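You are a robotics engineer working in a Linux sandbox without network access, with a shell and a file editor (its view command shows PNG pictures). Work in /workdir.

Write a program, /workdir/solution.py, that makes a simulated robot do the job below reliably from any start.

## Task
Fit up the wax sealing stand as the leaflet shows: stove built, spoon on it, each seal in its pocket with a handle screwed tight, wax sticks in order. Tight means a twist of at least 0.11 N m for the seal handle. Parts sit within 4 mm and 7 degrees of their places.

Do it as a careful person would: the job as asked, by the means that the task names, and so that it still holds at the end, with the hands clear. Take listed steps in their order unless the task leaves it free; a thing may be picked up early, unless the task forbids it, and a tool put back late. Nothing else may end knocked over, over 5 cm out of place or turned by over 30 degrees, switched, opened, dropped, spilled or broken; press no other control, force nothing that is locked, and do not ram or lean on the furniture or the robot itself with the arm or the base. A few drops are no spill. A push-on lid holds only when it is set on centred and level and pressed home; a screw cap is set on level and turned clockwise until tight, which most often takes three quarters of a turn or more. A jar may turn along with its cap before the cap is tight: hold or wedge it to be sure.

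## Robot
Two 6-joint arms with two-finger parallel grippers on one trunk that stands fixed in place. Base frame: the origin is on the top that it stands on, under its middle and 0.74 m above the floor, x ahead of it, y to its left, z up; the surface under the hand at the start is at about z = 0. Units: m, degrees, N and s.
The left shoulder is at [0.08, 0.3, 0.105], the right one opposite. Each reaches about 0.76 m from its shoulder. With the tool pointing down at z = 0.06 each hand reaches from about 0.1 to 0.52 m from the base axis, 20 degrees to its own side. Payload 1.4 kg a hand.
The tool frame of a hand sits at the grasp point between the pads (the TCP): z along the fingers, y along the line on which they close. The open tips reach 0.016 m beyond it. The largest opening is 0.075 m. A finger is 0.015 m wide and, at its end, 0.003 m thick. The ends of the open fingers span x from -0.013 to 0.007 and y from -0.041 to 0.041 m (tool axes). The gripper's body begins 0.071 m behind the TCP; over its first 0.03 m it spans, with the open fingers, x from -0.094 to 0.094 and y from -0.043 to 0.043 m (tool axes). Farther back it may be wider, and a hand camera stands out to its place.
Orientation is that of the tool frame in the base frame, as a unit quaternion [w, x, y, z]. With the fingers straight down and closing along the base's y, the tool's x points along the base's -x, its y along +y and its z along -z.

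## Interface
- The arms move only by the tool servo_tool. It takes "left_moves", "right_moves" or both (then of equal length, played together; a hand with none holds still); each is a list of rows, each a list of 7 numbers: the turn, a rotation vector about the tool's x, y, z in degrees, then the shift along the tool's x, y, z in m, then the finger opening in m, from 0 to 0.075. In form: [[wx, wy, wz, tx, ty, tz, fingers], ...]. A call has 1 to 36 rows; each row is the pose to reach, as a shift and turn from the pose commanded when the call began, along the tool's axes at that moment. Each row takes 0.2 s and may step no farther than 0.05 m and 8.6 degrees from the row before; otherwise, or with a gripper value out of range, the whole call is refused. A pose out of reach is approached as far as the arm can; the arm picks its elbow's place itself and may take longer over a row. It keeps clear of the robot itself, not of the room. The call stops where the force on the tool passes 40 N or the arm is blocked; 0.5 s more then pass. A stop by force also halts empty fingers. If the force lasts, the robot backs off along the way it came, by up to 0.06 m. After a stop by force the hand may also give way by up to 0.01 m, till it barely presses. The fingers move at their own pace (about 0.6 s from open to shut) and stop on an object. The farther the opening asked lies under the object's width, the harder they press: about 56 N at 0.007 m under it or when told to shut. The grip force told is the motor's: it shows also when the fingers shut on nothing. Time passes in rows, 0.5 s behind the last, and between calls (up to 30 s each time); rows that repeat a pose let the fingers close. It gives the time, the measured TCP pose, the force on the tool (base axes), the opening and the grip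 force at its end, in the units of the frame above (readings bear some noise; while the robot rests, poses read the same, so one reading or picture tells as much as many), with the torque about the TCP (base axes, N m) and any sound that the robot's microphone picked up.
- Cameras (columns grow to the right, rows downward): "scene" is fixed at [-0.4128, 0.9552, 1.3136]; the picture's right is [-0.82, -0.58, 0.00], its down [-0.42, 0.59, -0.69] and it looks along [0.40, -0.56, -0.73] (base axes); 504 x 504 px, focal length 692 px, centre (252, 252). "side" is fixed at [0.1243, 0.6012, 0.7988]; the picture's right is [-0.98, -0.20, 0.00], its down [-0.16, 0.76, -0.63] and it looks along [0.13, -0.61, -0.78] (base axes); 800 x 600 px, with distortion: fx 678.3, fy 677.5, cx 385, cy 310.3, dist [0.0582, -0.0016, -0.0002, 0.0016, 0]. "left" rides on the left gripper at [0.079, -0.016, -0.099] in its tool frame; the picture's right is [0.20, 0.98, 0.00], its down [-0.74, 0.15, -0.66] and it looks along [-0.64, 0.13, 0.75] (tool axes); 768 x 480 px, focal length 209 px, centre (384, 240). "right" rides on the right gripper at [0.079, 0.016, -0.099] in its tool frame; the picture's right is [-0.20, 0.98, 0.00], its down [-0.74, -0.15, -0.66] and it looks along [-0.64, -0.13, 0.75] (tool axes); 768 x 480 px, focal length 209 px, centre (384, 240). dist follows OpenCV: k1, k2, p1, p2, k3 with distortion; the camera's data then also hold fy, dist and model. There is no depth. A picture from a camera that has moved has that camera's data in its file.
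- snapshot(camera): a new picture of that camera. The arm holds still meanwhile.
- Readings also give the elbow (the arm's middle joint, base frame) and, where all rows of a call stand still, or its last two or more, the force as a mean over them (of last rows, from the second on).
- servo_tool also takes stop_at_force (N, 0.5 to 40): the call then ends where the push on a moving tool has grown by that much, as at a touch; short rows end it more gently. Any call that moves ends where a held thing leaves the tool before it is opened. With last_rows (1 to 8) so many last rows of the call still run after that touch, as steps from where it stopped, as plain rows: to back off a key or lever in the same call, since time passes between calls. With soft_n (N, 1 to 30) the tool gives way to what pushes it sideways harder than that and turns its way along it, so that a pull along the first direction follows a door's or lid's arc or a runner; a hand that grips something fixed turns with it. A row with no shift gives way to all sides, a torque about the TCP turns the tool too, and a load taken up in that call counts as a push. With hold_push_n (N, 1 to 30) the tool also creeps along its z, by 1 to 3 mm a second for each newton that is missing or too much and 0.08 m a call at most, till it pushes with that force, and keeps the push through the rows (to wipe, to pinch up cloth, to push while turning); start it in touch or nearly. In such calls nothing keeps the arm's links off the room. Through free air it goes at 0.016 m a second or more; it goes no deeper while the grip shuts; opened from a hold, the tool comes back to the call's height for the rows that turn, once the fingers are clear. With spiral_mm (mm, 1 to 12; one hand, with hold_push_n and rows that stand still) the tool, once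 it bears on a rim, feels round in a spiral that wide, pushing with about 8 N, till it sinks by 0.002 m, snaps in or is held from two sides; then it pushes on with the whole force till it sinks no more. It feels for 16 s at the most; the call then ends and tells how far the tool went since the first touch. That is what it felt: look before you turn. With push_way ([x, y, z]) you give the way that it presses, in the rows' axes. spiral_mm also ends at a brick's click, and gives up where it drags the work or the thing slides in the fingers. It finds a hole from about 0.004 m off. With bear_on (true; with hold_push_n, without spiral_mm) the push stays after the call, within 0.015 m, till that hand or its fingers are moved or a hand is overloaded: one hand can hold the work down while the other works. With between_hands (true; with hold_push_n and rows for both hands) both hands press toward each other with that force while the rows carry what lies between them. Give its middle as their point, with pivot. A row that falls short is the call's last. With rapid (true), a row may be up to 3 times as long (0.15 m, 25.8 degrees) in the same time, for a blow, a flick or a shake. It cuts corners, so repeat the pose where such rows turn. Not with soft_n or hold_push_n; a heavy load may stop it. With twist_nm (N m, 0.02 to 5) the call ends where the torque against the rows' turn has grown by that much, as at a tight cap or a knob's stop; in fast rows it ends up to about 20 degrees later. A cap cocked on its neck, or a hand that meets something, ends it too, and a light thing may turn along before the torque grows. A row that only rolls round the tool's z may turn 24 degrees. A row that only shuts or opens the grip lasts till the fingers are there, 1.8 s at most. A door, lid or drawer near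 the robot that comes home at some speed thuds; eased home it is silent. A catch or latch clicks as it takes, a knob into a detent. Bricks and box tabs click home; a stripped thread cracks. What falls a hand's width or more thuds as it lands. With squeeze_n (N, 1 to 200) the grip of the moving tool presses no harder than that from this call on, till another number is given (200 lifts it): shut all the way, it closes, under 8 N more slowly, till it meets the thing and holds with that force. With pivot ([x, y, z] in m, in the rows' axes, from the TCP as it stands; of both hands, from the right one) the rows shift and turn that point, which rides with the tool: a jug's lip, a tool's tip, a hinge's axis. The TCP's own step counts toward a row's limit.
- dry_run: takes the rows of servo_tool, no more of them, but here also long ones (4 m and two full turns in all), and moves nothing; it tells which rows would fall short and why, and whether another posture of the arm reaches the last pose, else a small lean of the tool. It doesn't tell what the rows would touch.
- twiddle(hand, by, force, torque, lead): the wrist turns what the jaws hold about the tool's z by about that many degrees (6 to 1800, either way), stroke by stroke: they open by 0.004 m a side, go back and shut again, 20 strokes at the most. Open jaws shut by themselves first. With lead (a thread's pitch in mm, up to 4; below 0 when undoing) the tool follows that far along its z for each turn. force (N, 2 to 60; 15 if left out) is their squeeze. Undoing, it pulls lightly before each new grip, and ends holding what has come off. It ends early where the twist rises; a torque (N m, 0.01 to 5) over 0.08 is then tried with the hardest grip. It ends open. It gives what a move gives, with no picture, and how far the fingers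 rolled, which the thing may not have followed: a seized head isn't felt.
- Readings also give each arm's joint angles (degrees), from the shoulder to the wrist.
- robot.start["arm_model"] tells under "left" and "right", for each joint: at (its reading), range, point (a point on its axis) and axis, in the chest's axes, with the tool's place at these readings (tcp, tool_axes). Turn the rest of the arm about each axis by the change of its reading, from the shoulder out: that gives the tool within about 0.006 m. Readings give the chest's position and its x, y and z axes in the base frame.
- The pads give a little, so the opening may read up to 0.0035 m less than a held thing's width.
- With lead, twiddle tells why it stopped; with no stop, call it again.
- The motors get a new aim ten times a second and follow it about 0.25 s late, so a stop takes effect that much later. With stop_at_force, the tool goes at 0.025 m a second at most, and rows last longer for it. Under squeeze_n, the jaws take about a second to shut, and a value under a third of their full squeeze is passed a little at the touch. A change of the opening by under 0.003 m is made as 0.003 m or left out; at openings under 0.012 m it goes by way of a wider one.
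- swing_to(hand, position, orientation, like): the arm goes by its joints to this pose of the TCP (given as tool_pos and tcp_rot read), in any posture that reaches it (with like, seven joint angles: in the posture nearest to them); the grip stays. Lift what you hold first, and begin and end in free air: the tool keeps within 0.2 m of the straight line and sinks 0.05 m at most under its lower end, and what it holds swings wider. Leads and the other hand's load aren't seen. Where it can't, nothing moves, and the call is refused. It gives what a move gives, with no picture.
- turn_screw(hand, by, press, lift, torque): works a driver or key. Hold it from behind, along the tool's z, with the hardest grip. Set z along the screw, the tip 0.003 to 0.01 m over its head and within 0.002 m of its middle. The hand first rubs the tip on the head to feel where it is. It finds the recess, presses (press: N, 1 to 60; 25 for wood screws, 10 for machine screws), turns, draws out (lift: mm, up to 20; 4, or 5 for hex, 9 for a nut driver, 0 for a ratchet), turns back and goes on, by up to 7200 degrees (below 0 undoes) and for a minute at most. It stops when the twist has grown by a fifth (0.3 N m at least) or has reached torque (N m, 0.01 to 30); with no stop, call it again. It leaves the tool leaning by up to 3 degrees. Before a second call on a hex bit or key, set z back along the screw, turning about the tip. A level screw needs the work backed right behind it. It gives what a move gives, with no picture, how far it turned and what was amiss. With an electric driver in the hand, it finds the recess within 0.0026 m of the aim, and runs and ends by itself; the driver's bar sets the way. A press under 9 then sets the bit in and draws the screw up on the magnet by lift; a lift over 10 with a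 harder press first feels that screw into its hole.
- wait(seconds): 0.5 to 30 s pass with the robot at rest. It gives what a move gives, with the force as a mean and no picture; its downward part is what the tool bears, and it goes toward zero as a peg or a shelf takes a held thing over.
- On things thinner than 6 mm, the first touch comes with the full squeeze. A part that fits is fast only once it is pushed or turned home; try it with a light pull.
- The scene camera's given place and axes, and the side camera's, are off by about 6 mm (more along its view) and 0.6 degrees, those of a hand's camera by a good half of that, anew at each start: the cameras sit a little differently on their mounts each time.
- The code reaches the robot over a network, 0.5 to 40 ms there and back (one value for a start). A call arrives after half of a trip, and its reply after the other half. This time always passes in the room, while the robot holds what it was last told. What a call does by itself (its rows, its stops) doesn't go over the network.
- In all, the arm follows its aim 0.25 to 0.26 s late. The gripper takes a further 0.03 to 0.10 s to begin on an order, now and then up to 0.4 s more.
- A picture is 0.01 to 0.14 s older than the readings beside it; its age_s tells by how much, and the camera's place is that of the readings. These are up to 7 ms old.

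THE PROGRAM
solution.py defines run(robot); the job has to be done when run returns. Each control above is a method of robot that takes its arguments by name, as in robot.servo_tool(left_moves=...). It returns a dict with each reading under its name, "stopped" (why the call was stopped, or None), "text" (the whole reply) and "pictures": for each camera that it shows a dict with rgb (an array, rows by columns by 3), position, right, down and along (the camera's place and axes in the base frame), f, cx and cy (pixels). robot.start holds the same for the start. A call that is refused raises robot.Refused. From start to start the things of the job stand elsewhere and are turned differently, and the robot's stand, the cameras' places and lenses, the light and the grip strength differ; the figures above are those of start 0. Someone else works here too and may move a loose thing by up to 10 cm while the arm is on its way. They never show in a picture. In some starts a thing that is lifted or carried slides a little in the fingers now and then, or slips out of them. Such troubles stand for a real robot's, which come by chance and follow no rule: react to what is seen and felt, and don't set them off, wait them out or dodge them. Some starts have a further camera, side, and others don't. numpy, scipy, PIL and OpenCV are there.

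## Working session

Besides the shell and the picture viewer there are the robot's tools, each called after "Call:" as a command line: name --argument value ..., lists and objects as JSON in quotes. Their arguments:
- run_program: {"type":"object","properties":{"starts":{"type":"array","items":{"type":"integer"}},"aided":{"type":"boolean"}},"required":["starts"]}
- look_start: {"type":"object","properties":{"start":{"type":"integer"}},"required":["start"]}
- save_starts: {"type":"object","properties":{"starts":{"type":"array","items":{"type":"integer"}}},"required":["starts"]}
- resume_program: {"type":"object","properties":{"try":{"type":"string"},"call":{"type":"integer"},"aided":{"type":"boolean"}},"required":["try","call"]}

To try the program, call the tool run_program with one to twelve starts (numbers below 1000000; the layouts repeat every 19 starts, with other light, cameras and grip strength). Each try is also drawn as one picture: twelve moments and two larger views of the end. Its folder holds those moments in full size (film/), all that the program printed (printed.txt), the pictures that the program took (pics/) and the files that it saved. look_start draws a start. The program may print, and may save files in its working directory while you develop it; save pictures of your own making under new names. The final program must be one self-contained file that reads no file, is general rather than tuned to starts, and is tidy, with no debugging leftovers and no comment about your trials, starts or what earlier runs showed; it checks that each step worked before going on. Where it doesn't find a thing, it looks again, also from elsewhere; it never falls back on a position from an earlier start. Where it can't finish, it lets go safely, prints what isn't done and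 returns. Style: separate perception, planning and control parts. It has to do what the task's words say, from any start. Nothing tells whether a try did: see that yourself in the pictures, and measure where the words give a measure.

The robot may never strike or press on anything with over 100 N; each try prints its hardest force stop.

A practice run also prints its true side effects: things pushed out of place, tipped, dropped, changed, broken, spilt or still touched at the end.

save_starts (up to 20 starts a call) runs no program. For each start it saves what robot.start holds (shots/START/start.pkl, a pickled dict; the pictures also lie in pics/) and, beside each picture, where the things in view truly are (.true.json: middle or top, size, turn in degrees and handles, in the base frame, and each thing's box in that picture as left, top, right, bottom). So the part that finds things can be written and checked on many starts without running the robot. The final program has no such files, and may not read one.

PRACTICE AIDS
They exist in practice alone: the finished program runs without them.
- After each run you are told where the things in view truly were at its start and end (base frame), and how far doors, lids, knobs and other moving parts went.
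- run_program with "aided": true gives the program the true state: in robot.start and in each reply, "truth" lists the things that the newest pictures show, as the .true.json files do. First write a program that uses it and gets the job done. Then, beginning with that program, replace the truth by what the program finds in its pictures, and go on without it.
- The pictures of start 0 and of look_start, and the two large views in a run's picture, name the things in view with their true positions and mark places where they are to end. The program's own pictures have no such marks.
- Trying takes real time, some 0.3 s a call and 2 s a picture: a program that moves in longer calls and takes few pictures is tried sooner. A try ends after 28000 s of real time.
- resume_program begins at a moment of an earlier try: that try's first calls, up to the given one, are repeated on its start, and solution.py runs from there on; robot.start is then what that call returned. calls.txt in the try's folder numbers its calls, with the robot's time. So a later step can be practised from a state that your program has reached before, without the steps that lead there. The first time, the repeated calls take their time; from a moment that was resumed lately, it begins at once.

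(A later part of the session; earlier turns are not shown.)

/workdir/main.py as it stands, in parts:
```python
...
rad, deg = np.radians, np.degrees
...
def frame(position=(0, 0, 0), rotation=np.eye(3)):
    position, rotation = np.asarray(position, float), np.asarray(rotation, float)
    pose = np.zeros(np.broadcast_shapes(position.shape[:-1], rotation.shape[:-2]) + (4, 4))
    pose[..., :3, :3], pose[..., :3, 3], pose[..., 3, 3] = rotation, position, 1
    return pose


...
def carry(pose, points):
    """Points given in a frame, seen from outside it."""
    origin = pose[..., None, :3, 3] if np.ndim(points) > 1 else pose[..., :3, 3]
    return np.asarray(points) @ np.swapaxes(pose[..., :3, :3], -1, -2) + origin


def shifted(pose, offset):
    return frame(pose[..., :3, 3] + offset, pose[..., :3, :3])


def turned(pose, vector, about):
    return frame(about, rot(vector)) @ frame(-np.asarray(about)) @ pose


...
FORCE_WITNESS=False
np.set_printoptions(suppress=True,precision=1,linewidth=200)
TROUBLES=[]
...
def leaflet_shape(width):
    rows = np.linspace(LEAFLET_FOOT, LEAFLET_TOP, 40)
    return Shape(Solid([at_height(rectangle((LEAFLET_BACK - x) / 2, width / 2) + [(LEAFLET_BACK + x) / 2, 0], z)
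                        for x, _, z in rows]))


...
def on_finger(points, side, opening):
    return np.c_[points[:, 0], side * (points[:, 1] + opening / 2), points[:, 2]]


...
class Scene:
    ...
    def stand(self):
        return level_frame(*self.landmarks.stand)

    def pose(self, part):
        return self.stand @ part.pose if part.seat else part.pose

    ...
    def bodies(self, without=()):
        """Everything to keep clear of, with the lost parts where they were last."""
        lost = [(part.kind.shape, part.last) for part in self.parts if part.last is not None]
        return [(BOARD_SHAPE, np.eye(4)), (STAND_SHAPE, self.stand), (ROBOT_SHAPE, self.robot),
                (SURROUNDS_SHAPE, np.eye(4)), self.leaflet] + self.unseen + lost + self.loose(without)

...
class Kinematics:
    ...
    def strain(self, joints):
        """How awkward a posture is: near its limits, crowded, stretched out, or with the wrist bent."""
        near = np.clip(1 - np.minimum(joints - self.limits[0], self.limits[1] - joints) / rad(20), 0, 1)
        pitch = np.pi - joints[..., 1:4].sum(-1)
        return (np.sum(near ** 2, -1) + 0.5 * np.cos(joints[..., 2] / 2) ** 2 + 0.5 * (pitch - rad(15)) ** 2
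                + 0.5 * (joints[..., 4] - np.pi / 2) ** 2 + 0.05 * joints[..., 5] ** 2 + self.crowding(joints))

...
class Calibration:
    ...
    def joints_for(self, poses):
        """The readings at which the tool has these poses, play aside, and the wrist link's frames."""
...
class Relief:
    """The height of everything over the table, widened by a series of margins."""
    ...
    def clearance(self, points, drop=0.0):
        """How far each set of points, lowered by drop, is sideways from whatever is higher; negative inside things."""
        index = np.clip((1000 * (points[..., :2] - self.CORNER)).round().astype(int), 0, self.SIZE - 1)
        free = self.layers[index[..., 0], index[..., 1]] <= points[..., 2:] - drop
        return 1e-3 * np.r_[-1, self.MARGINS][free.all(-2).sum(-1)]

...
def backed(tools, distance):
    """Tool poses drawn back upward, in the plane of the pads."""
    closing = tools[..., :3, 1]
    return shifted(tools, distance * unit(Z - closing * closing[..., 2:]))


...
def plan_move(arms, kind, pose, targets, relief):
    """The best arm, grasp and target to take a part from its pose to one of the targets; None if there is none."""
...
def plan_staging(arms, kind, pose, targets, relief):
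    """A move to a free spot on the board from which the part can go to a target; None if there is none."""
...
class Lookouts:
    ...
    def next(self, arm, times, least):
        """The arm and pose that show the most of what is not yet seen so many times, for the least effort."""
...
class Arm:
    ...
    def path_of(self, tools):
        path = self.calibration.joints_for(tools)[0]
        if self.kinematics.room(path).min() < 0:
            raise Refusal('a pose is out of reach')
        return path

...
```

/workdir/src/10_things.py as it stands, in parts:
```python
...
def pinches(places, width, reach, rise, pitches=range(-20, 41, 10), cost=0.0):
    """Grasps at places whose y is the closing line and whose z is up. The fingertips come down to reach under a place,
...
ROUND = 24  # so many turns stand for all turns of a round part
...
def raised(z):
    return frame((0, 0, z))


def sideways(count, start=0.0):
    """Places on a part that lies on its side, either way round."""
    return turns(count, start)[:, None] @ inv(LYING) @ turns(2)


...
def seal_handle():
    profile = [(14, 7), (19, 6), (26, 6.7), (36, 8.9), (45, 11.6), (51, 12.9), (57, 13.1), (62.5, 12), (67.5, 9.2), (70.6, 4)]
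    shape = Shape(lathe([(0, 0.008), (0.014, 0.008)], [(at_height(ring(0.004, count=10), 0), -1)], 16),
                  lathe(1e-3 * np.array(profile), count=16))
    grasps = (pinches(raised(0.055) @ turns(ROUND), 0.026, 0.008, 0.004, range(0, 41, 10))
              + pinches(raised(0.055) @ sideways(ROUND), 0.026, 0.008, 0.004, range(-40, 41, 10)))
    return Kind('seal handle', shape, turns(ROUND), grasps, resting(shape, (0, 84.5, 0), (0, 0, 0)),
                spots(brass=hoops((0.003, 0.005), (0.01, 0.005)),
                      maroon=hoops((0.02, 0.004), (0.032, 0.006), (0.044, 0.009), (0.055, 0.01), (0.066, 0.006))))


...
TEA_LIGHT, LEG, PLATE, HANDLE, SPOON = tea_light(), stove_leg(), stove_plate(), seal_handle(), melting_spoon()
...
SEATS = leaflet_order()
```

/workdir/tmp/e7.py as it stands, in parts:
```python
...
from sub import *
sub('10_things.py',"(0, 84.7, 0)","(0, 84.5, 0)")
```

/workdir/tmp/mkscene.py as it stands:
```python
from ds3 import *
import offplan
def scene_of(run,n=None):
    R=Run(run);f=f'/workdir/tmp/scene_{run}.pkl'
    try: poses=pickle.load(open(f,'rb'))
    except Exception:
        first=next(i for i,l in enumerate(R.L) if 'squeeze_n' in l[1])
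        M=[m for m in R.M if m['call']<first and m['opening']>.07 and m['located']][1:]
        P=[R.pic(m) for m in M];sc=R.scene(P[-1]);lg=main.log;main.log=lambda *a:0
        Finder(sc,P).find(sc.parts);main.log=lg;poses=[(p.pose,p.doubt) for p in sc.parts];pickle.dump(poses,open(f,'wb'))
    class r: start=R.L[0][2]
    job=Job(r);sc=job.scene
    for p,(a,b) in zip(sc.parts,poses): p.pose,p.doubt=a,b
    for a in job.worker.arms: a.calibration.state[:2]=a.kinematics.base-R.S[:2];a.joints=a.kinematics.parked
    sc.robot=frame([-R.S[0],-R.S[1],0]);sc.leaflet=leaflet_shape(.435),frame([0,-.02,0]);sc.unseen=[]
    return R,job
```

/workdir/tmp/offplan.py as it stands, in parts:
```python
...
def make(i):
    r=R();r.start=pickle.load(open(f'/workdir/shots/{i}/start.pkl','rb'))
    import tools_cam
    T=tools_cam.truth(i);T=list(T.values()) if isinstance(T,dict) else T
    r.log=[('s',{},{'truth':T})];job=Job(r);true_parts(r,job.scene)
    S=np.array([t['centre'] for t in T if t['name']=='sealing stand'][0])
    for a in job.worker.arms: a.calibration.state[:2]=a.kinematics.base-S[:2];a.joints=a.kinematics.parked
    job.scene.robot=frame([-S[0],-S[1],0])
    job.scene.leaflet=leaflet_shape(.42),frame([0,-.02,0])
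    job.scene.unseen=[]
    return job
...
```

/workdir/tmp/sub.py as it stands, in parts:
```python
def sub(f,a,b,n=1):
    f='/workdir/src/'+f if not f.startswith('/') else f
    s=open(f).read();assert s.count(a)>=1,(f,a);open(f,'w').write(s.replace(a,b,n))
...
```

```bash
cd /workdir && cat > tmp/h12.py <<'EOF'
from mkscene import *
R,job=scene_of('020_start50');sc=job.scene
sc.leaflet=leaflet_shape(.435),frame([0,.002,0])
p=[p for p in sc.parts if p.kind is HANDLE and p.pose[0,3]>.09][0]
print(p.pose.round(3).tolist(), sc.robot[:2,3])
rl=Relief(sc.bodies([p]))
G=HANDLE.grasps
for arm in job.worker.arms:
    tools=p.pose@G.tools
    down=tools[:,2,2]<-.5
    idx=np.flatnonzero(down&(np.abs(tools[:,2,1])<.7))
    J,links=arm.calibration.joints_for(tools[idx])
    room=deg(arm.kinematics.room(J))
    print(arm.side,len(idx),(room>3).sum())
    for k,j,l,r in zip(idx,J,links,room):
        if r>-.9 and np.isfinite(j).all():
            t=tools[k];op=np.array([.026+.006])
            f=np.concatenate([on_finger(FINGER, side, 0) + side * np.multiply.outer(op, Y / 2)[..., None, :] for side in (-1, 1)], -2)
            f=carry(t[None],f);tips=np.tile(FINGER[:,2]>-.005,2)
            print(k,deg(j).round(),'room %.0f'%r,'z',t[:3,2].round(2).tolist(),'yz %.2f'%t[2,1],'tips',rl.clearance(f[:,tips],-.0005),'fing',rl.clearance(f[:,~tips]),'hand',rl.clearance(carry(t[None],HAND),.006),'wrist',rl.clearance(carry(l[None],WRIST),.01),'strain %.1f'%arm.kinematics.strain(j), 'above %.0f'%deg(arm.kinematics.room(arm.calibration.joints_for(backed(t,.03))[0])))
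EOF
sed -i 's/precision=1/precision=3/' /dev/null; ./py tmp/h12.py 2>&1 | cut -c1-220
```

```text
[[-0.028, 0.96, 0.278, 0.103], [0.096, 0.279, -0.955, -0.215], [-0.995, 0.0, -0.1, 0.018], [0.0, 0.0, 0.0, 1.0]] [-0.4  0.1]
right 93 46
123 [-20.  53.  57.  80.  77.  53.] room 8 z [-0.08, 0.26, -0.96] yz 0.00 tips [-0.] fing [0.] hand [0.] wrist [0.] strain 0.9 above 1
124 [-17.  45.  67.  71.  85.  56.] room 17 z [-0.03, 0.1, -0.99] yz 0.00 tips [-0.] fing [0.] hand [0.] wrist [0.] strain 0.5 above 11
125 [-14.  39.  75.  64.  94.  59.] room 24 z [0.02, -0.07, -1.0] yz 0.00 tips [-0.] fing [0.] hand [0.] wrist [0.] strain 0.4 above 18
126 [-11.  34.  82.  57. 103.  62.] room 31 z [0.07, -0.24, -0.97] yz 0.00 tips [-0.] fing [0.] hand [0.] wrist [0.] strain 0.4 above 25
127 [ -7.  31.  89.  50. 112.  65.] room 38 z [0.11, -0.39, -0.91] yz 0.00 tips [-0.] fing [0.] hand [0.] wrist [0.] strain 0.4 above 31
128 [ -3.  28.  95.  45. 122.  67.] room 43 z [0.16, -0.54, -0.83] yz 0.00 tips [-0.] fing [0.] hand [-0.] wrist [0.] strain 0.5 above 37
129 [   5.   31.  103.   38.  124. -103.] room 15 z [0.16, -0.54, -0.83] yz -0.00 tips [-0.] fing [-0.] hand [-0.] wrist [0.] strain 0.6 above 15
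130 [   3.   30.   99.   45.  114. -104.] room 14 z [0.11, -0.39, -0.91] yz -0.00 tips [-0.] fing [0.] hand [-0.] wrist [0.] strain 0.6 above 14
131 [   0.   30.   95.   51.  104. -107.] room 11 z [0.07, -0.24, -0.97] yz -0.00 tips [-0.] fing [0.] hand [0.] wrist [0.] strain 0.6 above 11
132 [  -4.   31.   89.   58.   94. -110.] room 8 z [0.02, -0.07, -1.0] yz -0.00 tips [-0.] fing [0.] hand [0.] wrist [0.] strain 0.8 above 8
133 [  -7.   34.   83.   65.   85. -114.] room 4 z [-0.03, 0.1, -0.99] yz -0.00 tips [-0.] fing [0.] hand [0.] wrist [0.] strain 1.1 above 4
134 [ -11.   39.   75.   74.   76. -118.] room -0 z [-0.08, 0.26, -0.96] yz -0.00 tips [-0.] fing [0.] hand [0.] wrist [0.] strain 1.7 above -0
139 [-27.  58.  58.  81.  55.  39.] room 7 z [0.05, 0.62, -0.78] yz 0.26 tips [-0.] fing [-0.] hand [0.] wrist [0.] strain 1.2 above 2
140 [-25.  48.  69.  69.  61.  45.] room 19 z [0.11, 0.48, -0.87] yz 0.26 tips [-0.] fing [0.] hand [0.] wrist [0.] strain 0.6 above 14
141 [-23.  40.  80.  59.  68.  50.] room 29 z [0.17, 0.33, -0.93] yz 0.26 tips [-0.] fing [0.] hand [0.] wrist [0.] strain 0.4 above 24
142 [-21.  33.  89.  49.  77.  55.] room 39 z [0.22, 0.17, -0.96] yz 0.26 tips [-0.] fing [0.] hand [0.] wrist [0.] strain 0.3 above 33
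143 [-18.  27.  96.  42.  86.  59.] room 46 z [0.27, -0.0, -0.96] yz 0.26 tips [-0.] fing [0.] hand [0.] wrist [0.] strain 0.3 above 41
144 [-14.  23. 102.  35.  95.  63.] room 53 z [0.3, -0.17, -0.94] yz 0.26 tips [-0.] fing [0.] hand [0.] wrist [0.] strain 0.3 above 47
145 [ -9.  19. 108.  29. 106.  66.] room 52 z [0.33, -0.33, -0.88] yz 0.26 tips [-0.] fing [0.] hand [0.] wrist [0.] strain 0.3 above 53
146 [ -5.  18. 112.  24. 117.  69.] room 49 z [0.35, -0.49, -0.8] yz 0.26 tips [-0.] fing [0.] hand [-0.] wrist [0.] strain 0.4 above 50
147 [   4.   24.  116.   18.  121. -101.] room 17 z [0.35, -0.49, -0.8] yz -0.26 tips [-0.] fing [-0.] hand [-0.] wrist [0.] strain 0.5 above 16
148 [   2.   21.  115.   24.  110. -103.] room 15 z [0.33, -0.33, -0.88] yz -0.26 tips [-0.] fing [0.] hand [0.] wrist [0.] strain 0.4 above 15
149 [  -1.   20.  112.   30.   99. -106.] room 12 z [0.3, -0.17, -0.94] yz -0.26 tips [-0.] fing [0.] hand [0.] wrist [0.] strain 0.5 above 12
150 [  -6.   20.  108.   36.   89. -110.] room 8 z [0.27, -0.0, -0.96] yz -0.26 tips [-0.] fing [0.] hand [0.] wrist [0.] strain 0.7 above 8
151 [ -10.   23.  103.   43.   78. -114.] room 4 z [0.22, 0.17, -0.96] yz -0.26 tips [-0.] fing [0.] hand [0.] wrist [0.] strain 1.1 above 3
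156 [-29.  60.  62.  79.  40.  25.] room 9 z [0.17, 0.78, -0.6] yz 0.50 tips [-0.] fing [-0.] hand [-0.] wrist [0.] strain 1.3 above 5
157 [-29.  50.  75.  64.  45.  34.] room 24 z [0.26, 0.67, -0.7] yz 0.50 tips [-0.] fing [-0.] hand [-0.] wrist [0.] strain 0.7 above 20
158 [-29.  41.  87.  50.  51.  42.] room 38 z [0.33, 0.54, -0.78] yz 0.50 tips [-0.] fing [-0.] hand [0.] wrist [0.] strain 0.5 above 34
159 [-27.  32.  97.  38.  58.  49.] room 50 z [0.4, 0.39, -0.83] yz 0.50 tips [-0.] fing [0.] hand [0.] wrist [0.] strain 0.4 above 45
160 [-24.  25. 106.  28.  67.  55.] room 60 z [0.46, 0.22, -0.86] yz 0.50 tips [-0.] fing [0.] hand [0.] wrist [0.] strain 0.3 above 55
161 [-21.  19. 114.  20.  77.  60.] room 58 z [0.5, 0.05, -0.87] yz 0.50 tips [-0.] fing [0.] hand [0.] wrist [0.] strain 0.3 above 59
162 [-17.  15. 120.  13.  88.  64.] room 54 z [0.52, -0.12, -0.84] yz 0.50 tips [-0.] fing [0.] hand [0.] wrist [0.] strain 0.2 above 55
163 [-12.  12. 125.   7.  99.  68.] room 50 z [0.53, -0.28, -0.8] yz 0.50 tips [-0.] fing [0.] hand [0.] wrist [0.] strain 0.3 above 50
164 [ -7.  11. 128.   2. 112.  71.] room 47 z [0.53, -0.44, -0.72] yz 0.50 tips [-0.] fing [0.] hand [-0.] wrist [0.] strain 0.3 above 47
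165 [  4.  20. 128.  -3. 118. -99.] room 19 z [0.53, -0.44, -0.72] yz -0.50 tips [-0.] fing [-0.] hand [-0.] wrist [0.] strain 0.4 above 19
166 [   1.   15.  128.    2.  107. -101.] room 17 z [0.53, -0.28, -0.8] yz -0.50 tips [-0.] fing [-0.] hand [-0.] wrist [0.] strain 0.4 above 17
167 [  -3.   13.  127.    7.   95. -104.] room 14 z [0.52, -0.12, -0.84] yz -0.50 tips [-0.] fing [0.] hand [0.] wrist [0.] strain 0.4 above 13
168 [  -8.   12.  124.   14.   83. -108.] room 10 z [0.5, 0.05, -0.87] yz -0.50 tips [-0.] fing [0.] hand [0.] wrist [0.] strain 0.6 above 9
169 [ -13.   14.  120.   21.   71. -114.] room 4 z [0.46, 0.22, -0.86] yz -0.50 tips [-0.] fing [0.] hand [0.] wrist [0.] strain 1.0 above 3
525 [   7.   51.   73.   78.  129. -104.] room 10 z [-0.21, -0.66, -0.72] yz 0.50 tips [-0.] fing [-0.] hand [-0.] wrist [-0.] strain 1.3 above 2
526 [   5.   54.   63.   87.  120. -104.] room 1 z [-0.3, -0.53, -0.8] yz 0.50 tips [-0.] fing [-0.] hand [-0.] wrist [-0.] strain 1.9 above -8
539 [-11.  56.  46.  89. 101.  61.] room -1 z [-0.22, -0.15, -0.96] yz -0.26 tips [0.] fing [0.] hand [0.] wrist [0.] strain 1.6 above -13
540 [ -8.  50.  57.  80. 109.  64.] room 8 z [-0.16, -0.31, -0.94] yz -0.26 tips [0.] fing [0.] hand [-0.] wrist [0.] strain 1.0 above -1
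541 [ -5.  45.  66.  73. 118.  66.] room 15 z [-0.1, -0.46, -0.88] yz -0.26 tips [0.] fing [0.] hand [-0.] wrist [-0.] strain 0.7 above 7
542 [ -1.  41.  74.  66. 127.  67.] room 22 z [-0.03, -0.6, -0.8] yz -0.26 tips [0.] fing [0.] hand [-0.] wrist [-0.] strain 0.6 above 14
543 [   6.   40.   88.   58.  126. -104.] room 14 z [-0.03, -0.6, -0.8] yz 0.26 tips [-0.] fing [-0.] hand [-0.] wrist [-0.] strain 0.8 above 14
544 [   4.   41.   82.   66.  117. -104.] room 14 z [-0.1, -0.46, -0.88] yz 0.26 tips [-0.] fing [-0.] hand [-0.] wrist [-0.] strain 0.8 above 14
545 [   2.   42.   75.   73.  108. -106.] room 12 z [-0.16, -0.31, -0.94] yz 0.26 tips [0.] fing [-0.] hand [-0.] wrist [-0.] strain 0.9 above 8
546 [  -2.   45.   68.   80.   99. -109.] room 8 z [-0.22, -0.15, -0.96] yz 0.26 tips [0.] fing [-0.] hand [-0.] wrist [-0.] strain 1.3 above 1
547 [  -5.   50.   59.   88.   90. -112.] room 0 z [-0.28, 0.02, -0.96] yz 0.26 tips [-0.] fing [-0.] hand [-0.] wrist [-0.] strain 2.2 above -8
left 93 0sed: couldn't edit /dev/null: not a regular file
```

```bash
cd /workdir && cat > tmp/e1.py <<'EOF'
from sub import *
sub('10_things.py','''              + pinches(raised(0.055) @ sideways(ROUND), 0.026, 0.008, 0.004, range(-40, 41, 10)))
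''','''              + pinches(raised(0.055) @ sideways(ROUND), 0.026, 0.008, 0.004, range(-40, 41, 10))
              + pinches(raised(0.055) @ sideways(ROUND), 0.026, 0.0035, 0.004, range(-40, 41, 10), 2)
              + pinches(raised(0.007) @ sideways(ROUND), 0.016, 0.005, 0.004, range(-40, 41, 10), 2))
''')
EOF
cat tmp/sub.py; ./py tmp/e1.py && ./build.sh && cat > tmp/h12.py <<'EOF'
from mkscene import *
import time
R,job=scene_of('020_start50');sc=job.scene
sc.leaflet=leaflet_shape(.435),frame([0,.002,0])
p=[p for p in sc.parts if p.kind is HANDLE and p.pose[0,3]>.09][0]
rl=Relief(sc.bodies([p]))
for seat in [s for s in SEATS if s.kind is HANDLE]:
    tg=sc.stand@seat.pose@HANDLE.symmetry
    for f in plan_move,plan_staging:
        t0=time.time();pl=f(job.worker.arms,HANDLE,p.pose,tg,rl)
        print(f.__name__,pl and (pl.arm.side,round(pl.cost,2),pl.width,pl.room,(pl.grasp[:3,3]*1e3),pl.target[:3,3]*1e3,deg(pl.arm.path_of(p.pose@pl.grasp))),'%.1fs'%(time.time()-t0))
EOF
./py tmp/h12.py
```

```text
def sub(f,a,b,n=1):
    f='/workdir/src/'+f if not f.startswith('/') else f
    s=open(f).read();assert s.count(a)>=1,(f,a);open(f,'w').write(s.replace(a,b,n))
def between(f,a,b,new):
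    f='/workdir/src/'+f;s=open(f).read();i=s.index(a);j=s.index(b,i) if b else len(s);open(f,'w').write(s[:i]+new+s[j:])
plan_move None 0.1s
plan_staging ('right', np.float64(3.88), np.float64(0.016), 0.006, array([-11.1,   0. ,   6.4]), array([-140. , -215.1,   17. ]), array([-8.6, 33.7, 82.2, 62.3, 93.8, 65.1])) 2.1s
plan_move None 0.0s
plan_staging ('right', np.float64(3.88), np.float64(0.016), 0.006, array([-11.1,   0. ,   6.4]), array([-140. , -215.1,   17. ]), array([-8.6, 33.7, 82.2, 62.3, 93.8, 65.1])) 1.9s
plan_move None 0.0s
plan_staging ('right', np.float64(3.99), np.float64(0.026), 0.006, array([-12.6,   0. ,  54.9]), array([-140. , -144.9,   17. ]), array([-14.4,  39.1,  74.2,  64.5,  93.7,  59.4])) 2.4s
```

```bash
cd /workdir && sed -i 's/job.scene.leaflet=leaflet_shape(.42),frame(\[0,-.02,0\])/job.scene.leaflet=leaflet_shape(.435),frame([0,np.random.uniform(-.01,.03),0])/' tmp/offplan.py && sed -i 's/frame(\[0,-.02,0\])/frame([0,.002,0])/' tmp/mkscene.py && grep -h "^leaflet" runs/0[12]*/my.txt | awk '{printf "%.3f ",$2}'; echo; (timeout 500 ./py tmp/rndplan.py handle 1 120 > tmp/o1.txt 2>&1 &) ; timeout 500 ./py tmp/offplan.py 0 1 2 3 4 5 6 7 8 9 10 11 12 14 15 16 17 18; cat tmp/o1.txt
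```

```text
0.000 0.000 0.000 0.032 0.004 0.004 0.028 0.002 0.010 0.002 0.024 0.004 
0 tea li:l1.4 stove :l0.8 stove :l0.9 stove :l0.9 stove :l1.8 square:r1.3 hexago:r1.4 oval s:r1.1 seal h:r2.0/r21 seal h:r2.6/r21 seal h:r7.4/r21 meltin:l1.9 red wa:l0.8 green :l1.0 blue w:l0.9 3s
1 tea li:l1.5 stove :l0.9 stove :l1.0 stove :l0.9 stove :l2.6 square:r1.8 hexago:r1.5 oval s:r1.3 seal h:r1.7/l19 seal h:r1.9/r21 seal h:r1.9/r21 meltin:l2.2 red wa:l0.9 green :l1.0 blue w:l0.9 3s
2 tea li:l1.4 stove :l0.9 stove :l1.0 stove :l0.9 stove :r1.9 square:r1.8 hexago:r1.5 oval s:r1.7 seal h:r2.1/r19 seal h:r2.3/r21 seal h:r2.6/r21 meltin:l2.3 red wa:l0.9 green :l1.0 blue w:l0.9 3s
3 tea li:l1.6 stove :l1.1 stove :l1.2 stove :l1.2 stove :r1.6 square:r1.7 hexago:r1.4 oval s:r1.4 seal h:r2.1/r21 seal h:r2.2/r21 seal h:r2.7/r21 meltin:Sr1.2>l1.4 red wa:l1.1 green :l1.3 blue w:l1.2 4s
4 tea li:l1.4 stove :l0.9 stove :l1.0 stove :l0.9 stove :l1.5 square:r1.5 hexago:r1.8 oval s:r1.5 seal h:r1.6/l19 seal h:r1.8/r21 seal h:r1.8/r21 meltin:l1.5 red wa:l0.9 green :l1.0 blue w:l0.9 3s
5 tea li:l1.7 stove :l1.1 stove :l1.2 stove :l1.2 stove :r1.6 square:r1.5 hexago:r1.6 oval s:r1.4 seal h:r1.6/r21 seal h:r2.4/r21 seal h:r3.6/r21 meltin:l2.2 red wa:l1.1 green :l1.3 blue w:l1.2 2s
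6 tea li:r1.4 stove :l0.9 stove :l1.0 stove :l1.0 stove :r1.6 square:r1.5 hexago:r1.4 oval s:r1.3 seal h:r1.5/r21 seal h:r1.9/r21 seal h:r2.0/r21 meltin:r1.7 red wa:l1.0 green :l1.1 blue w:l1.0 3s
7 tea li:l1.5 stove :l0.9 stove :l0.9 stove :l0.9 stove :r1.8 square:r1.9 hexago:r1.6 oval s:r1.6 seal h:r2.2/l19 seal h:r2.6/r21 seal h:r2.5/r21 meltin:l1.4 red wa:l0.9 green :l1.0 blue w:l0.9 2s
8 tea li:l1.4 stove :l0.9 stove :l0.9 stove :l0.9 stove :l1.6 square:r1.6 hexago:r1.5 oval s:r1.7 seal h:r2.9/r19 seal h:r3.2/r21 seal h:Sr1.1>r1.4/r21 meltin:l1.9 red wa:l0.9 green :l1.0 blue w:l0.9 6s
9 tea li:r8.4 stove :l0.8 stove :l0.9 stove :l0.9 stove :l2.7 square:r1.4 hexago:r1.4 oval s:r1.1 seal h:r1.5/r21 seal h:r2.1/r21 seal h:r2.4/r21 meltin:l2.6 red wa:l0.8 green :l1.0 blue w:l0.9 3s
10 tea li:l1.4 stove :l1.0 stove :l1.1 stove :l1.1 stove :l2.2 square:r1.4 hexago:r1.6 oval s:r1.2 seal h:r2.3/r21 seal h:Sr3.3>r1.4/r21 seal h:Sr3.8>r1.4/r21 meltin:FAIL red wa:l1.0 green :l1.1 blue w:l1.1 11s
11 tea li:l1.4 stove :l1.0 stove :l1.1 stove :l1.1 stove :r1.8 square:r1.5 hexago:r1.6 oval s:r1.5 seal h:r3.0/r21 seal h:r3.3/r21 seal h:r2.7/r21 meltin:l4.5 red wa:l1.0 green :l1.1 blue w:l1.1 2s
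12 tea li:r1.5 stove :l1.1 stove :r1.1 stove :l1.2 stove :l12.8 square:r1.2 hexago:r1.3 oval s:r1.1 seal h:r1.9/r21 seal h:r2.7/r21 seal h:r4.7/r21 meltin:l4.1 red wa:l1.1 green :l1.2 blue w:l1.2 3s
14 tea li:r1.7 stove :l1.1 stove :l1.2 stove :l1.2 stove :r1.7 square:r1.3 hexago:r1.3 oval s:r1.4 seal h:r2.1/r21 seal h:r2.0/r21 seal h:r3.1/r21 meltin:FAIL red wa:l1.1 green :l1.3 blue w:l1.2 4s
15 tea li:l1.6 stove :l1.1 stove :l1.2 stove :l1.2 stove :r1.6 square:r1.4 hexago:r1.5 oval s:r1.4 seal h:r2.7/r21 seal h:r4.0/r21 seal h:Sr1.2>r1.3/r21 meltin:r2.8 red wa:l1.1 green :l1.3 blue w:l1.2 6s
16 tea li:l1.4 stove :l0.8 stove :l0.9 stove :l0.9 stove :r2.0 square:r1.4 hexago:r1.4 oval s:r1.2 seal h:r1.6/r21 seal h:r1.7/r21 seal h:r1.7/r21 meltin:l2.5 red wa:l0.8 green :l1.0 blue w:l0.9 3s
17 tea li:l1.5 stove :l0.8 stove :l0.9 stove :l0.9 stove :l1.6 square:r1.4 hexago:r1.4 oval s:r1.2 seal h:r2.1/r21 seal h:r2.0/r21 seal h:r2.0/r21 meltin:l3.1 red wa:l0.8 green :l1.0 blue w:l0.9 3s
18 tea li:l1.3 stove :l0.9 stove :l1.0 stove :l0.9 stove :l1.7 square:r1.6 hexago:r1.6 oval s:r1.3 seal h:r1.7/l19 seal h:r2.0/r21 seal h:r2.3/r21 meltin:FAIL red wa:l0.9 green :l1.0 blue w:l0.9 4s
handle {'staged': 13, 'direct': 97, 'direct-hard': 10}
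```

```bash
cd /workdir && ls runs | tail -30 && cat > tmp/margin.py <<'EOF'
from mkscene import *
import time,collections
main.log=lambda *a:0
rng=np.random.default_rng(0)
for run in sys.argv[1:]:
    R,job=scene_of(run);sc=job.scene;out=[]
    shift=float([l for l in open(R.d+'/my.txt') if l.startswith('leaflet')][0].split()[1]) if any(l.startswith('leaflet') for l in open(R.d+'/my.txt')) else 0
    sc.leaflet=leaflet_shape(.435),frame([0,shift,0])
    for seat in SEATS:
        kind=seat.kind;parts=[p for p in sc.parts if p.kind is kind and not p.seat and p.pose is not None]
        if not parts: out.append(kind.name+':none');continue
        tg=sc.stand@seat.pose@kind.symmetry
        rls={p:Relief(sc.bodies([p])) for p in parts}
        pls={p:plan_move(job.worker.arms,kind,p.pose,tg,rls[p]) for p in parts}
        p=min(parts,key=lambda p:pls[p].cost if pls[p] else 99)
        if not pls[p] or pls[p].cost>2.8:
            cs=[]
            for k in range(6):
                P=turned(shifted(p.pose,rng.normal(size=3)*[.001,.001,.0007]),rng.normal(size=3)*rad(1),carry(p.pose,kind.middle))
                pl=plan_move(job.worker.arms,kind,P,tg,rls[p]);t=''
                if not pl or pl.cost>6: 
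                    p2=plan_staging(job.worker.arms,kind,P,tg,rls[p])
                    if p2 and (not pl or p2.cost+2<pl.cost): pl,t=p2,'S'
                cs.append(t+'%.1f'%pl.cost if pl else 'FAIL')
            out.append(kind.name+':'+','.join(cs))
        p.pose,p.seat=seat.pose,seat
    print(run,' | '.join(out),flush=True)
EOF
timeout 550 ./py tmp/margin.py 019_start48 020_start71 020_start75 020_start50 020_start49 019_start47
```

```text
012_start0
013_start0
014_start0
015_start0
016_start0
016_start1
016_start2
016_start3
016_start4
016_start5
017_start22
017_start24
017_start27
017_start28
017_start29
017_start31
017_start33
017_start37
018_start1
018_start2
018_start3
018_start4
019_start47
019_start48
019_start52
019_start56
020_start49
020_start50
020_start71
020_start75
019_start48 seal handle:S3.8,5.9,FAIL,S3.8,6.7,S3.8 | seal handle:S1.7,S2.7,S2.0,S1.7,S2.0,S2.0
020_start71 seal handle:3.2,3.2,2.9,3.3,3.4,3.1 | melting spoon:none
020_start75 melting spoon:S4.2,S4.2,S4.2,S4.2,S4.2,S4.2
020_start50 tea light:none | stove plate:6.4,7.3,6.8,6.6,5.1,7.2 | seal handle:S4.0,S3.9,S3.9,S3.9,S4.0,S4.0 | melting spoon:5.2,4.0,3.8,4.0,3.7,3.6
020_start49 seal handle:2.9,2.6,2.6,2.7,3.0,2.7 | melting spoon:3.7,3.0,2.9,3.0,3.0,2.9
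019_start47 tea light:8.6,7.6,9.3,9.0,7.1,7.4
```

```bash
cd /workdir && grep -n "stock\|leaflet\|TROUBLE\|staging\|^seal handle" runs/019_start48/my.txt | cut -c1-1400; ls runs/019_start48 runs/019_start48/film | head -40
```

```text
2:leaflet 0.004000000000000059 0.8971369178206833 -0.007321139338621899
30:stock [('red wax stick', array([ 11., 265.,  53.]), '(11 265 54 y-90 t6)'), ('green wax stick', array([ 60., 265.,  54.]), '(60 265 54 y-90 t0)'), ('blue wax stick', array([-30., 265.,  54.]), '(-30 265 54 y-90 t0)'), ('stove leg', array([ 15., 200.,  44.]), '(15 200 44 y-90 t0)'), ('stove leg', array([-30., 200.,  44.]), '(-30 200 44 y-90 t0)'), ('stove leg', array([ 60., 200.,  44.]), '(60 200 44 y-90 t0)'), ('seal handle', array([  55., -300.,   20.]), '(54 -300 20 y28 t85)'), ('seal handle', array([ -53., -326.,   20.]), '(-53 -326 20 y-57 t84)'), ('seal handle', array([ 109., -324.,   17.]), '(108 -324 18 y-40 t101)'), ('melting spoon', array([-220.,  173.,   12.]), '(-221 173 13 y42 t39)'), ('stove plate', array([-233.,  -54.,   11.]), '(-238 -50 10 y143 t14)'), ('square seal', array([ -82., -217.,   22.]), '(-82 -217 23 y-40 t0)'), ('hexagon seal', array([  56., -170.,   22.]), '(56 -170 23 y-165 t0)'), ('oval seal', array([-104., -141.,   23.]), '(-104 -141 23 y73 t0)'), ('tea light', array([-107.,  320.,   17.]), '(-107 320 16 y28 t0)')]
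175:seal handle right 2.21 [[8.0, 34.0, 92.0, 73.0, 105.0, -34.0], [35.0, 2.0, 126.0, -10.0, 94.0, 4.0]] t 361/249
207: staging seal handle right [-180.  -335.1   17. ]
225:seal handle right 1.42 [[36.0, -5.0, 141.0, 57.0, 110.0, -52.0], [24.0, -4.0, 133.0, -10.0, 85.0, -1.0]] t 648/373
257:seal handle right 2.01 [[-17.0, 31.0, 92.0, 51.0, 70.0, 58.0], [38.0, -17.0, 150.0, -25.0, 97.0, 5.0]] t 878/466
runs/019_start48:
calls.txt
film
film.png
log.pkl
moves.txt
my.txt
pics
pics.pkl
printed.txt
solution.py

runs/019_start48/film:
00_0s.png
01_43s.png
02_118s.png
03_155s.png
04_219s.png
05_306s.png
06_422s.png
07_594s.png
08_822s.png
09_961s.png
10_1128s.png
11_1301s.png
```

```bash
cd /workdir && cat > tmp/h10.py <<'EOF'
from mkscene import *
import time
main.log=lambda *a:0
R,job=scene_of('019_start48');sc=job.scene
sc.leaflet=leaflet_shape(.435),frame([0,.004,0])
H=[p for p in sc.parts if p.kind is HANDLE]
for p in H: print(p.pose.round(3).tolist())
for seat in SEATS[:8]:
    q=next(p for p in sc.parts if p.kind is seat.kind and not p.seat);q.pose,q.seat=seat.pose,seat
seats=[s for s in SEATS if s.kind is HANDLE]
for seat in seats:
  tg=sc.stand@seat.pose@HANDLE.symmetry
  for p in H:
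    rl=Relief(sc.bodies([p]));o=[]
    for f in plan_move,plan_staging:
        pl=f(job.worker.arms,HANDLE,p.pose,tg,rl);o.append(pl and (pl.arm.side,round(float(pl.cost),2),float(pl.width),pl.room))
    print(p.pose[:2,3]*1e3,o)
EOF
./py tmp/h10.py
```

```text
[[0.067, -0.721, 0.69, -0.078], [0.07, 0.693, 0.717, -0.351], [-0.995, 0.0, 0.097, 0.017], [0.0, 0.0, 0.0, 1.0]]
[[0.022, 0.973, 0.228, 0.047], [-0.093, 0.229, -0.969, -0.266], [-0.995, -0.0, 0.095, 0.017], [0.0, 0.0, 0.0, 1.0]]
[[-0.211, -0.149, 0.966, 0.073], [-0.032, 0.989, 0.146, -0.328], [-0.977, 0.0, -0.213, 0.025], [0.0, 0.0, 0.0, 1.0]]
[ -77.6 -351.1] [('right', 2.33, 0.026, 0.006), ('right', 0.83, 0.026, 0.006)]
[  46.9 -265.5] [('right', 8.21, 0.026, 0.006), ('right', 3.77, 0.016, 0.006)]
[  73.3 -328.3] [None, ('right', 1.93, 0.026, 0.006)]
[ -77.6 -351.1] [('right', 2.05, 0.026, 0.006), ('right', 0.83, 0.026, 0.006)]
[  46.9 -265.5] [('right', 6.45, 0.016, 0.006), ('right', 3.77, 0.016, 0.006)]
[  73.3 -328.3] [None, ('right', 1.93, 0.026, 0.006)]
[ -77.6 -351.1] [('right', 1.86, 0.026, 0.006), ('right', 0.83, 0.026, 0.006)]
[  46.9 -265.5] [('right', 6.44, 0.016, 0.006), ('right', 3.77, 0.016, 0.006)]
[  73.3 -328.3] [None, ('right', 1.93, 0.026, 0.006)]
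```

```bash
cd /workdir && grep -h "stroke" runs/020_start75/my.txt | cut -c1-200; grep -h "strokes" runs/019*/my.txt runs/020*/my.txt | cut -c1-200
```

```text
  strokes right 19 [[29.0, 44.0, 48.0, 77.0, 51.0, -74.0], [47.0, 44.0, 48.0, 77.0, 130.0, 70.0]]
   stroke 0.00 1.2 0.1 0.9 | 0.3 -0.2 -0.0 0.0248 0.01 [-0.9 -0.2 -1.1] (34 -41 89 y114 t1)
   stroke 0.38 -0.9 -1.6 -0.0 | -0.3 0.1 0.1 0.0248 0.01 [-0.8 -0.2 -1.2] (38 -42 90 y-19 t4)
   stroke 0.75 -1.7 -1.6 -0.5 | -0.2 0.2 0.0 0.0246 0.03 [-0.7 -0.1 -1. ] (35 -40 88 y-153 t0)
   stroke 1.12 0.5 0.4 0.8 | 0.0 -0.0 0.1 0.0248 -0.02 [-0.7 -0.1 -1.4] (35 -41 88 y73 t1)
   stroke 1.50 0.5 -0.8 0.9 | -0.0 -0.0 0.1 0.0248 0.03 [-0.7 -0.  -1.4] (41 -45 89 y-60 t8)
   stroke 1.88 -1.7 -0.1 -0.4 | -0.3 0.2 0.0 0.0248 0.01 [-0.7  0.1 -1.3] (34 -41 87 y166 t1)
   stroke 2.25 0.8 -0.7 1.6 | 0.1 -0.2 -0.1 0.0246 0.00 [-0.7  0.1 -1.7] (35 -41 87 y32 t1)
   stroke 2.62 1.2 1.5 1.7 | 0.1 -0.2 -0.0 0.0248 0.00 [-0.7  0.2 -2. ] (41 -45 87 y-102 t9)
   stroke 3.00 0.2 0.4 -1.2 | 0.0 0.0 0.1 0.0248 0.00 [-0.6  0.3 -2.3] (41 -44 87 y124 t8)
   stroke 3.38 -0.4 -0.2 0.7 | 0.0 -0.1 -0.2 0.0249 -0.03 [-0.6  0.3 -2.2] (39 -43 86 y-10 t5)
   stroke 3.75 0.3 0.4 -0.4 | -0.1 -0.0 0.2 0.0246 0.16 [-0.7  0.3 -1.8] (35 -40 85 y-113 t0)
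   stroke 4.12 -0.0 -1.0 -0.6 | -0.1 0.2 0.0 0.0246 0.11 [-0.7  0.4 -2.1] (34 -40 85 y-113 t1)
   stroke 4.50 -0.4 -0.5 -0.6 | -0.2 -0.0 -0.3 0.0246 0.17 [-0.6  0.4 -2.3] (35 -40 87 y-113 t0)
  strokes right 21 [[22.0, 38.0, 58.0, 80.0, 50.0, -85.0], [41.0, 38.0, 58.0, 80.0, 131.0, 81.0]]
   stroke 0.00 1.2 1.2 0.5 | 0.2 -0.3 0.1 0.0248 0.05 [-0.7  0.3 -1.4] (34 -106 89 y86 t1)
   stroke 0.42 -0.9 0.0 -1.0 | -0.3 0.2 0.1 0.0248 -0.01 [-0.6  0.4 -1.3] (35 -106 89 y-61 t0)
   stroke 0.83 -0.1 -1.0 -0.2 | -0.2 0.1 -0.0 0.0246 -0.04 [-0.5  0.4 -1.5] (35 -106 88 y152 t0)
   stroke 1.25 0.4 1.3 -1.8 | -0.0 0.1 0.3 0.0248 -0.03 [-0.5  0.4 -2.1] (34 -106 88 y5 t2)
   stroke 1.67 -1.1 -0.7 0.4 | -0.0 -0.1 0.0 0.0246 -0.01 [-0.4  0.4 -2.3] (35 -107 87 y-143 t1)
   stroke 2.08 -0.1 -0.3 0.4 | -0.1 0.1 0.1 0.0246 -0.02 [-0.4  0.4 -2.4] (35 -107 87 y69 t1)
   stroke 2.50 0.1 1.6 1.5 | 0.1 0.0 0.0 0.0248 0.01 [-0.4  0.4 -2.7] (34 -107 86 y-78 t1)
   stroke 2.92 -0.5 -0.4 -0.2 | -0.1 0.1 -0.0 0.0248 -0.02 [-0.4  0.4 -2.3] (35 -106 86 y135 t1)
   stroke 3.33 -1.2 -0.4 -0.3 | 0.0 0.1 0.1 0.0248 -0.00 [-0.4  0.5 -1.9] (35 -106 85 y-12 t0)
   stroke 3.75 -0.2 0.5 -0.5 | -0.1 0.1 -0.0 0.0246 0.12 [-0.4  0.5 -2.2] (35 -106 85 y-127 t0)
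   stroke 4.17 0.6 0.5 0.3 | -0.0 0.0 -0.0 0.0246 0.12 [-0.4  0.5 -2.2] (35 -106 85 y-127 t0)
   stroke 4.58 -1.4 0.1 0.3 | -0.0 -0.0 0.1 0.0244 0.20 [-0.4  0.5 -2.2] (35 -106 85 y-128 t0)
  strokes right 21 [[34.0, 29.0, 70.0, 77.0, 60.0, -82.0], [47.0, 29.0, 70.0, 77.0, 121.0, 78.0]]
   stroke 0.00 1.8 0.7 -0.2 | -0.1 -0.3 -0.2 0.0248 0.02 [-0.5  0.3 -1.7] (-34 -74 89 y84 t2)
   stroke 0.42 -0.4 -0.6 -0.4 | -0.2 0.0 0.3 0.0246 0.00 [-0.5  0.3 -1.6] (-33 -73 89 y-66 t0)
   stroke 0.83 0.2 -0.2 -0.7 | -0.1 0.0 0.1 0.0248 0.01 [-0.5  0.3 -1.7] (-33 -73 88 y145 t1)
   stroke 1.25 -0.8 0.6 0.5 | -0.1 -0.0 0.0 0.0248 0.02 [-0.5  0.3 -2.2] (-33 -73 88 y-3 t0)
   stroke 1.67 0.4 0.1 0.4 | 0.0 -0.1 0.1 0.0246 0.00 [-0.5  0.3 -2.5] (-33 -74 87 y-153 t1)
   stroke 2.08 -0.8 -0.3 0.8 | -0.0 -0.0 0.2 0.0246 0.03 [-0.5  0.3 -2.8] (-33 -73 87 y57 t0)
   stroke 2.50 0.1 -0.3 0.5 | 0.1 0.2 0.1 0.0246 -0.01 [-0.4  0.3 -2.8] (-33 -74 86 y-92 t1)
   stroke 2.92 -0.0 -0.3 -0.1 | -0.0 0.0 0.0 0.0246 0.00 [-0.3  0.3 -2.4] (-33 -74 86 y120 t1)
   stroke 3.33 -0.1 0.7 0.1 | -0.1 -0.0 0.2 0.0246 -0.01 [-0.3  0.3 -2.7] (-33 -74 85 y-29 t1)
   stroke 3.75 0.2 -0.3 0.1 | 0.0 0.1 0.1 0.0246 0.22 [-0.3  0.3 -2.8] (-33 -74 85 y-130 t1)
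  strokes right 21 [[30.0, 30.0, 68.0, 77.0, 59.0, -83.0], [43.0, 29.0, 69.0, 76.0, 118.0, 78.0]]
  strokes right 21 [[21.0, 22.0, 81.0, 74.0, 59.0, -83.0], [36.0, 21.0, 82.0, 73.0, 119.0, 78.0]]
  strokes right 21 [[36.0, 14.0, 90.0, 73.0, 69.0, -79.0], [42.0, 14.0, 90.0, 72.0, 108.0, 75.0]]
  strokes right 21 [[24.0, 38.0, 57.0, 78.0, 50.0, -82.0], [43.0, 38.0, 57.0, 78.0, 129.0, 84.0]]
  strokes right 21 [[20.0, 30.0, 68.0, 75.0, 60.0, -79.0], [32.0, 30.0, 68.0, 75.0, 119.0, 81.0]]
  strokes right 21 [[32.0, 21.0, 80.0, 73.0, 70.0, -76.0], [37.0, 21.0, 80.0, 73.0, 109.0, 78.0]]
  strokes right 21 [[16.0, 34.0, 65.0, 78.0, 48.0, -83.0], [36.0, 34.0, 65.0, 79.0, 128.0, 84.0]]
  strokes right 21 [[12.0, 28.0, 72.0, 77.0, 58.0, -80.0], [25.0, 28.0, 71.0, 77.0, 118.0, 81.0]]
  strokes right 21 [[19.0, 17.0, 88.0, 73.0, 58.0, -81.0], [34.0, 17.0, 88.0, 73.0, 118.0, 81.0]]
  strokes right 19 [[29.0, 44.0, 48.0, 77.0, 51.0, -74.0], [47.0, 44.0, 49.0, 76.0, 130.0, 70.0]]
  strokes right 21 [[22.0, 39.0, 58.0, 81.0, 50.0, -85.0], [41.0, 38.0, 59.0, 80.0, 131.0, 81.0]]
  strokes right 21 [[34.0, 30.0, 69.0, 77.0, 60.0, -82.0], [47.0, 29.0, 70.0, 77.0, 121.0, 79.0]]
  strokes right 21 [[28.0, 38.0, 55.0, 79.0, 60.0, -77.0], [40.0, 38.0, 55.0, 79.0, 119.0, 82.0]]
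  strokes right 21 [[20.0, 29.0, 70.0, 74.0, 60.0, -77.0], [32.0, 29.0, 69.0, 74.0, 119.0, 83.0]]
  strokes right 21 [[33.0, 20.0, 81.0, 71.0, 70.0, -74.0], [38.0, 20.0, 81.0, 72.0, 109.0, 80.0]]
  strokes right 21 [[16.0, 19.0, 84.0, 74.0, 58.0, -80.0], [30.0, 19.0, 84.0, 74.0, 118.0, 82.0]]
  strokes right 21 [[5.0, 15.0, 90.0, 73.0, 58.0, -80.0], [21.0, 15.0, 90.0, 73.0, 118.0, 83.0]]
  strokes right 21 [[17.0, 35.0, 64.0, 79.0, 48.0, -83.0], [36.0, 34.0, 66.0, 78.0, 128.0, 84.0]]
  strokes right 21 [[12.0, 29.0, 71.0, 78.0, 58.0, -80.0], [25.0, 28.0, 72.0, 77.0, 118.0, 81.0]]
  strokes right 21 [[19.0, 17.0, 87.0, 73.0, 58.0, -81.0], [34.0, 16.0, 88.0, 72.0, 118.0, 82.0]]
  strokes right 19 [[29.0, 44.0, 48.0, 77.0, 51.0, -74.0], [47.0, 44.0, 48.0, 77.0, 130.0, 70.0]]
  strokes right 21 [[22.0, 38.0, 58.0, 80.0, 50.0, -85.0], [41.0, 38.0, 58.0, 80.0, 131.0, 81.0]]
  strokes right 21 [[34.0, 29.0, 70.0, 77.0, 60.0, -82.0], [47.0, 29.0, 70.0, 77.0, 121.0, 78.0]]
```

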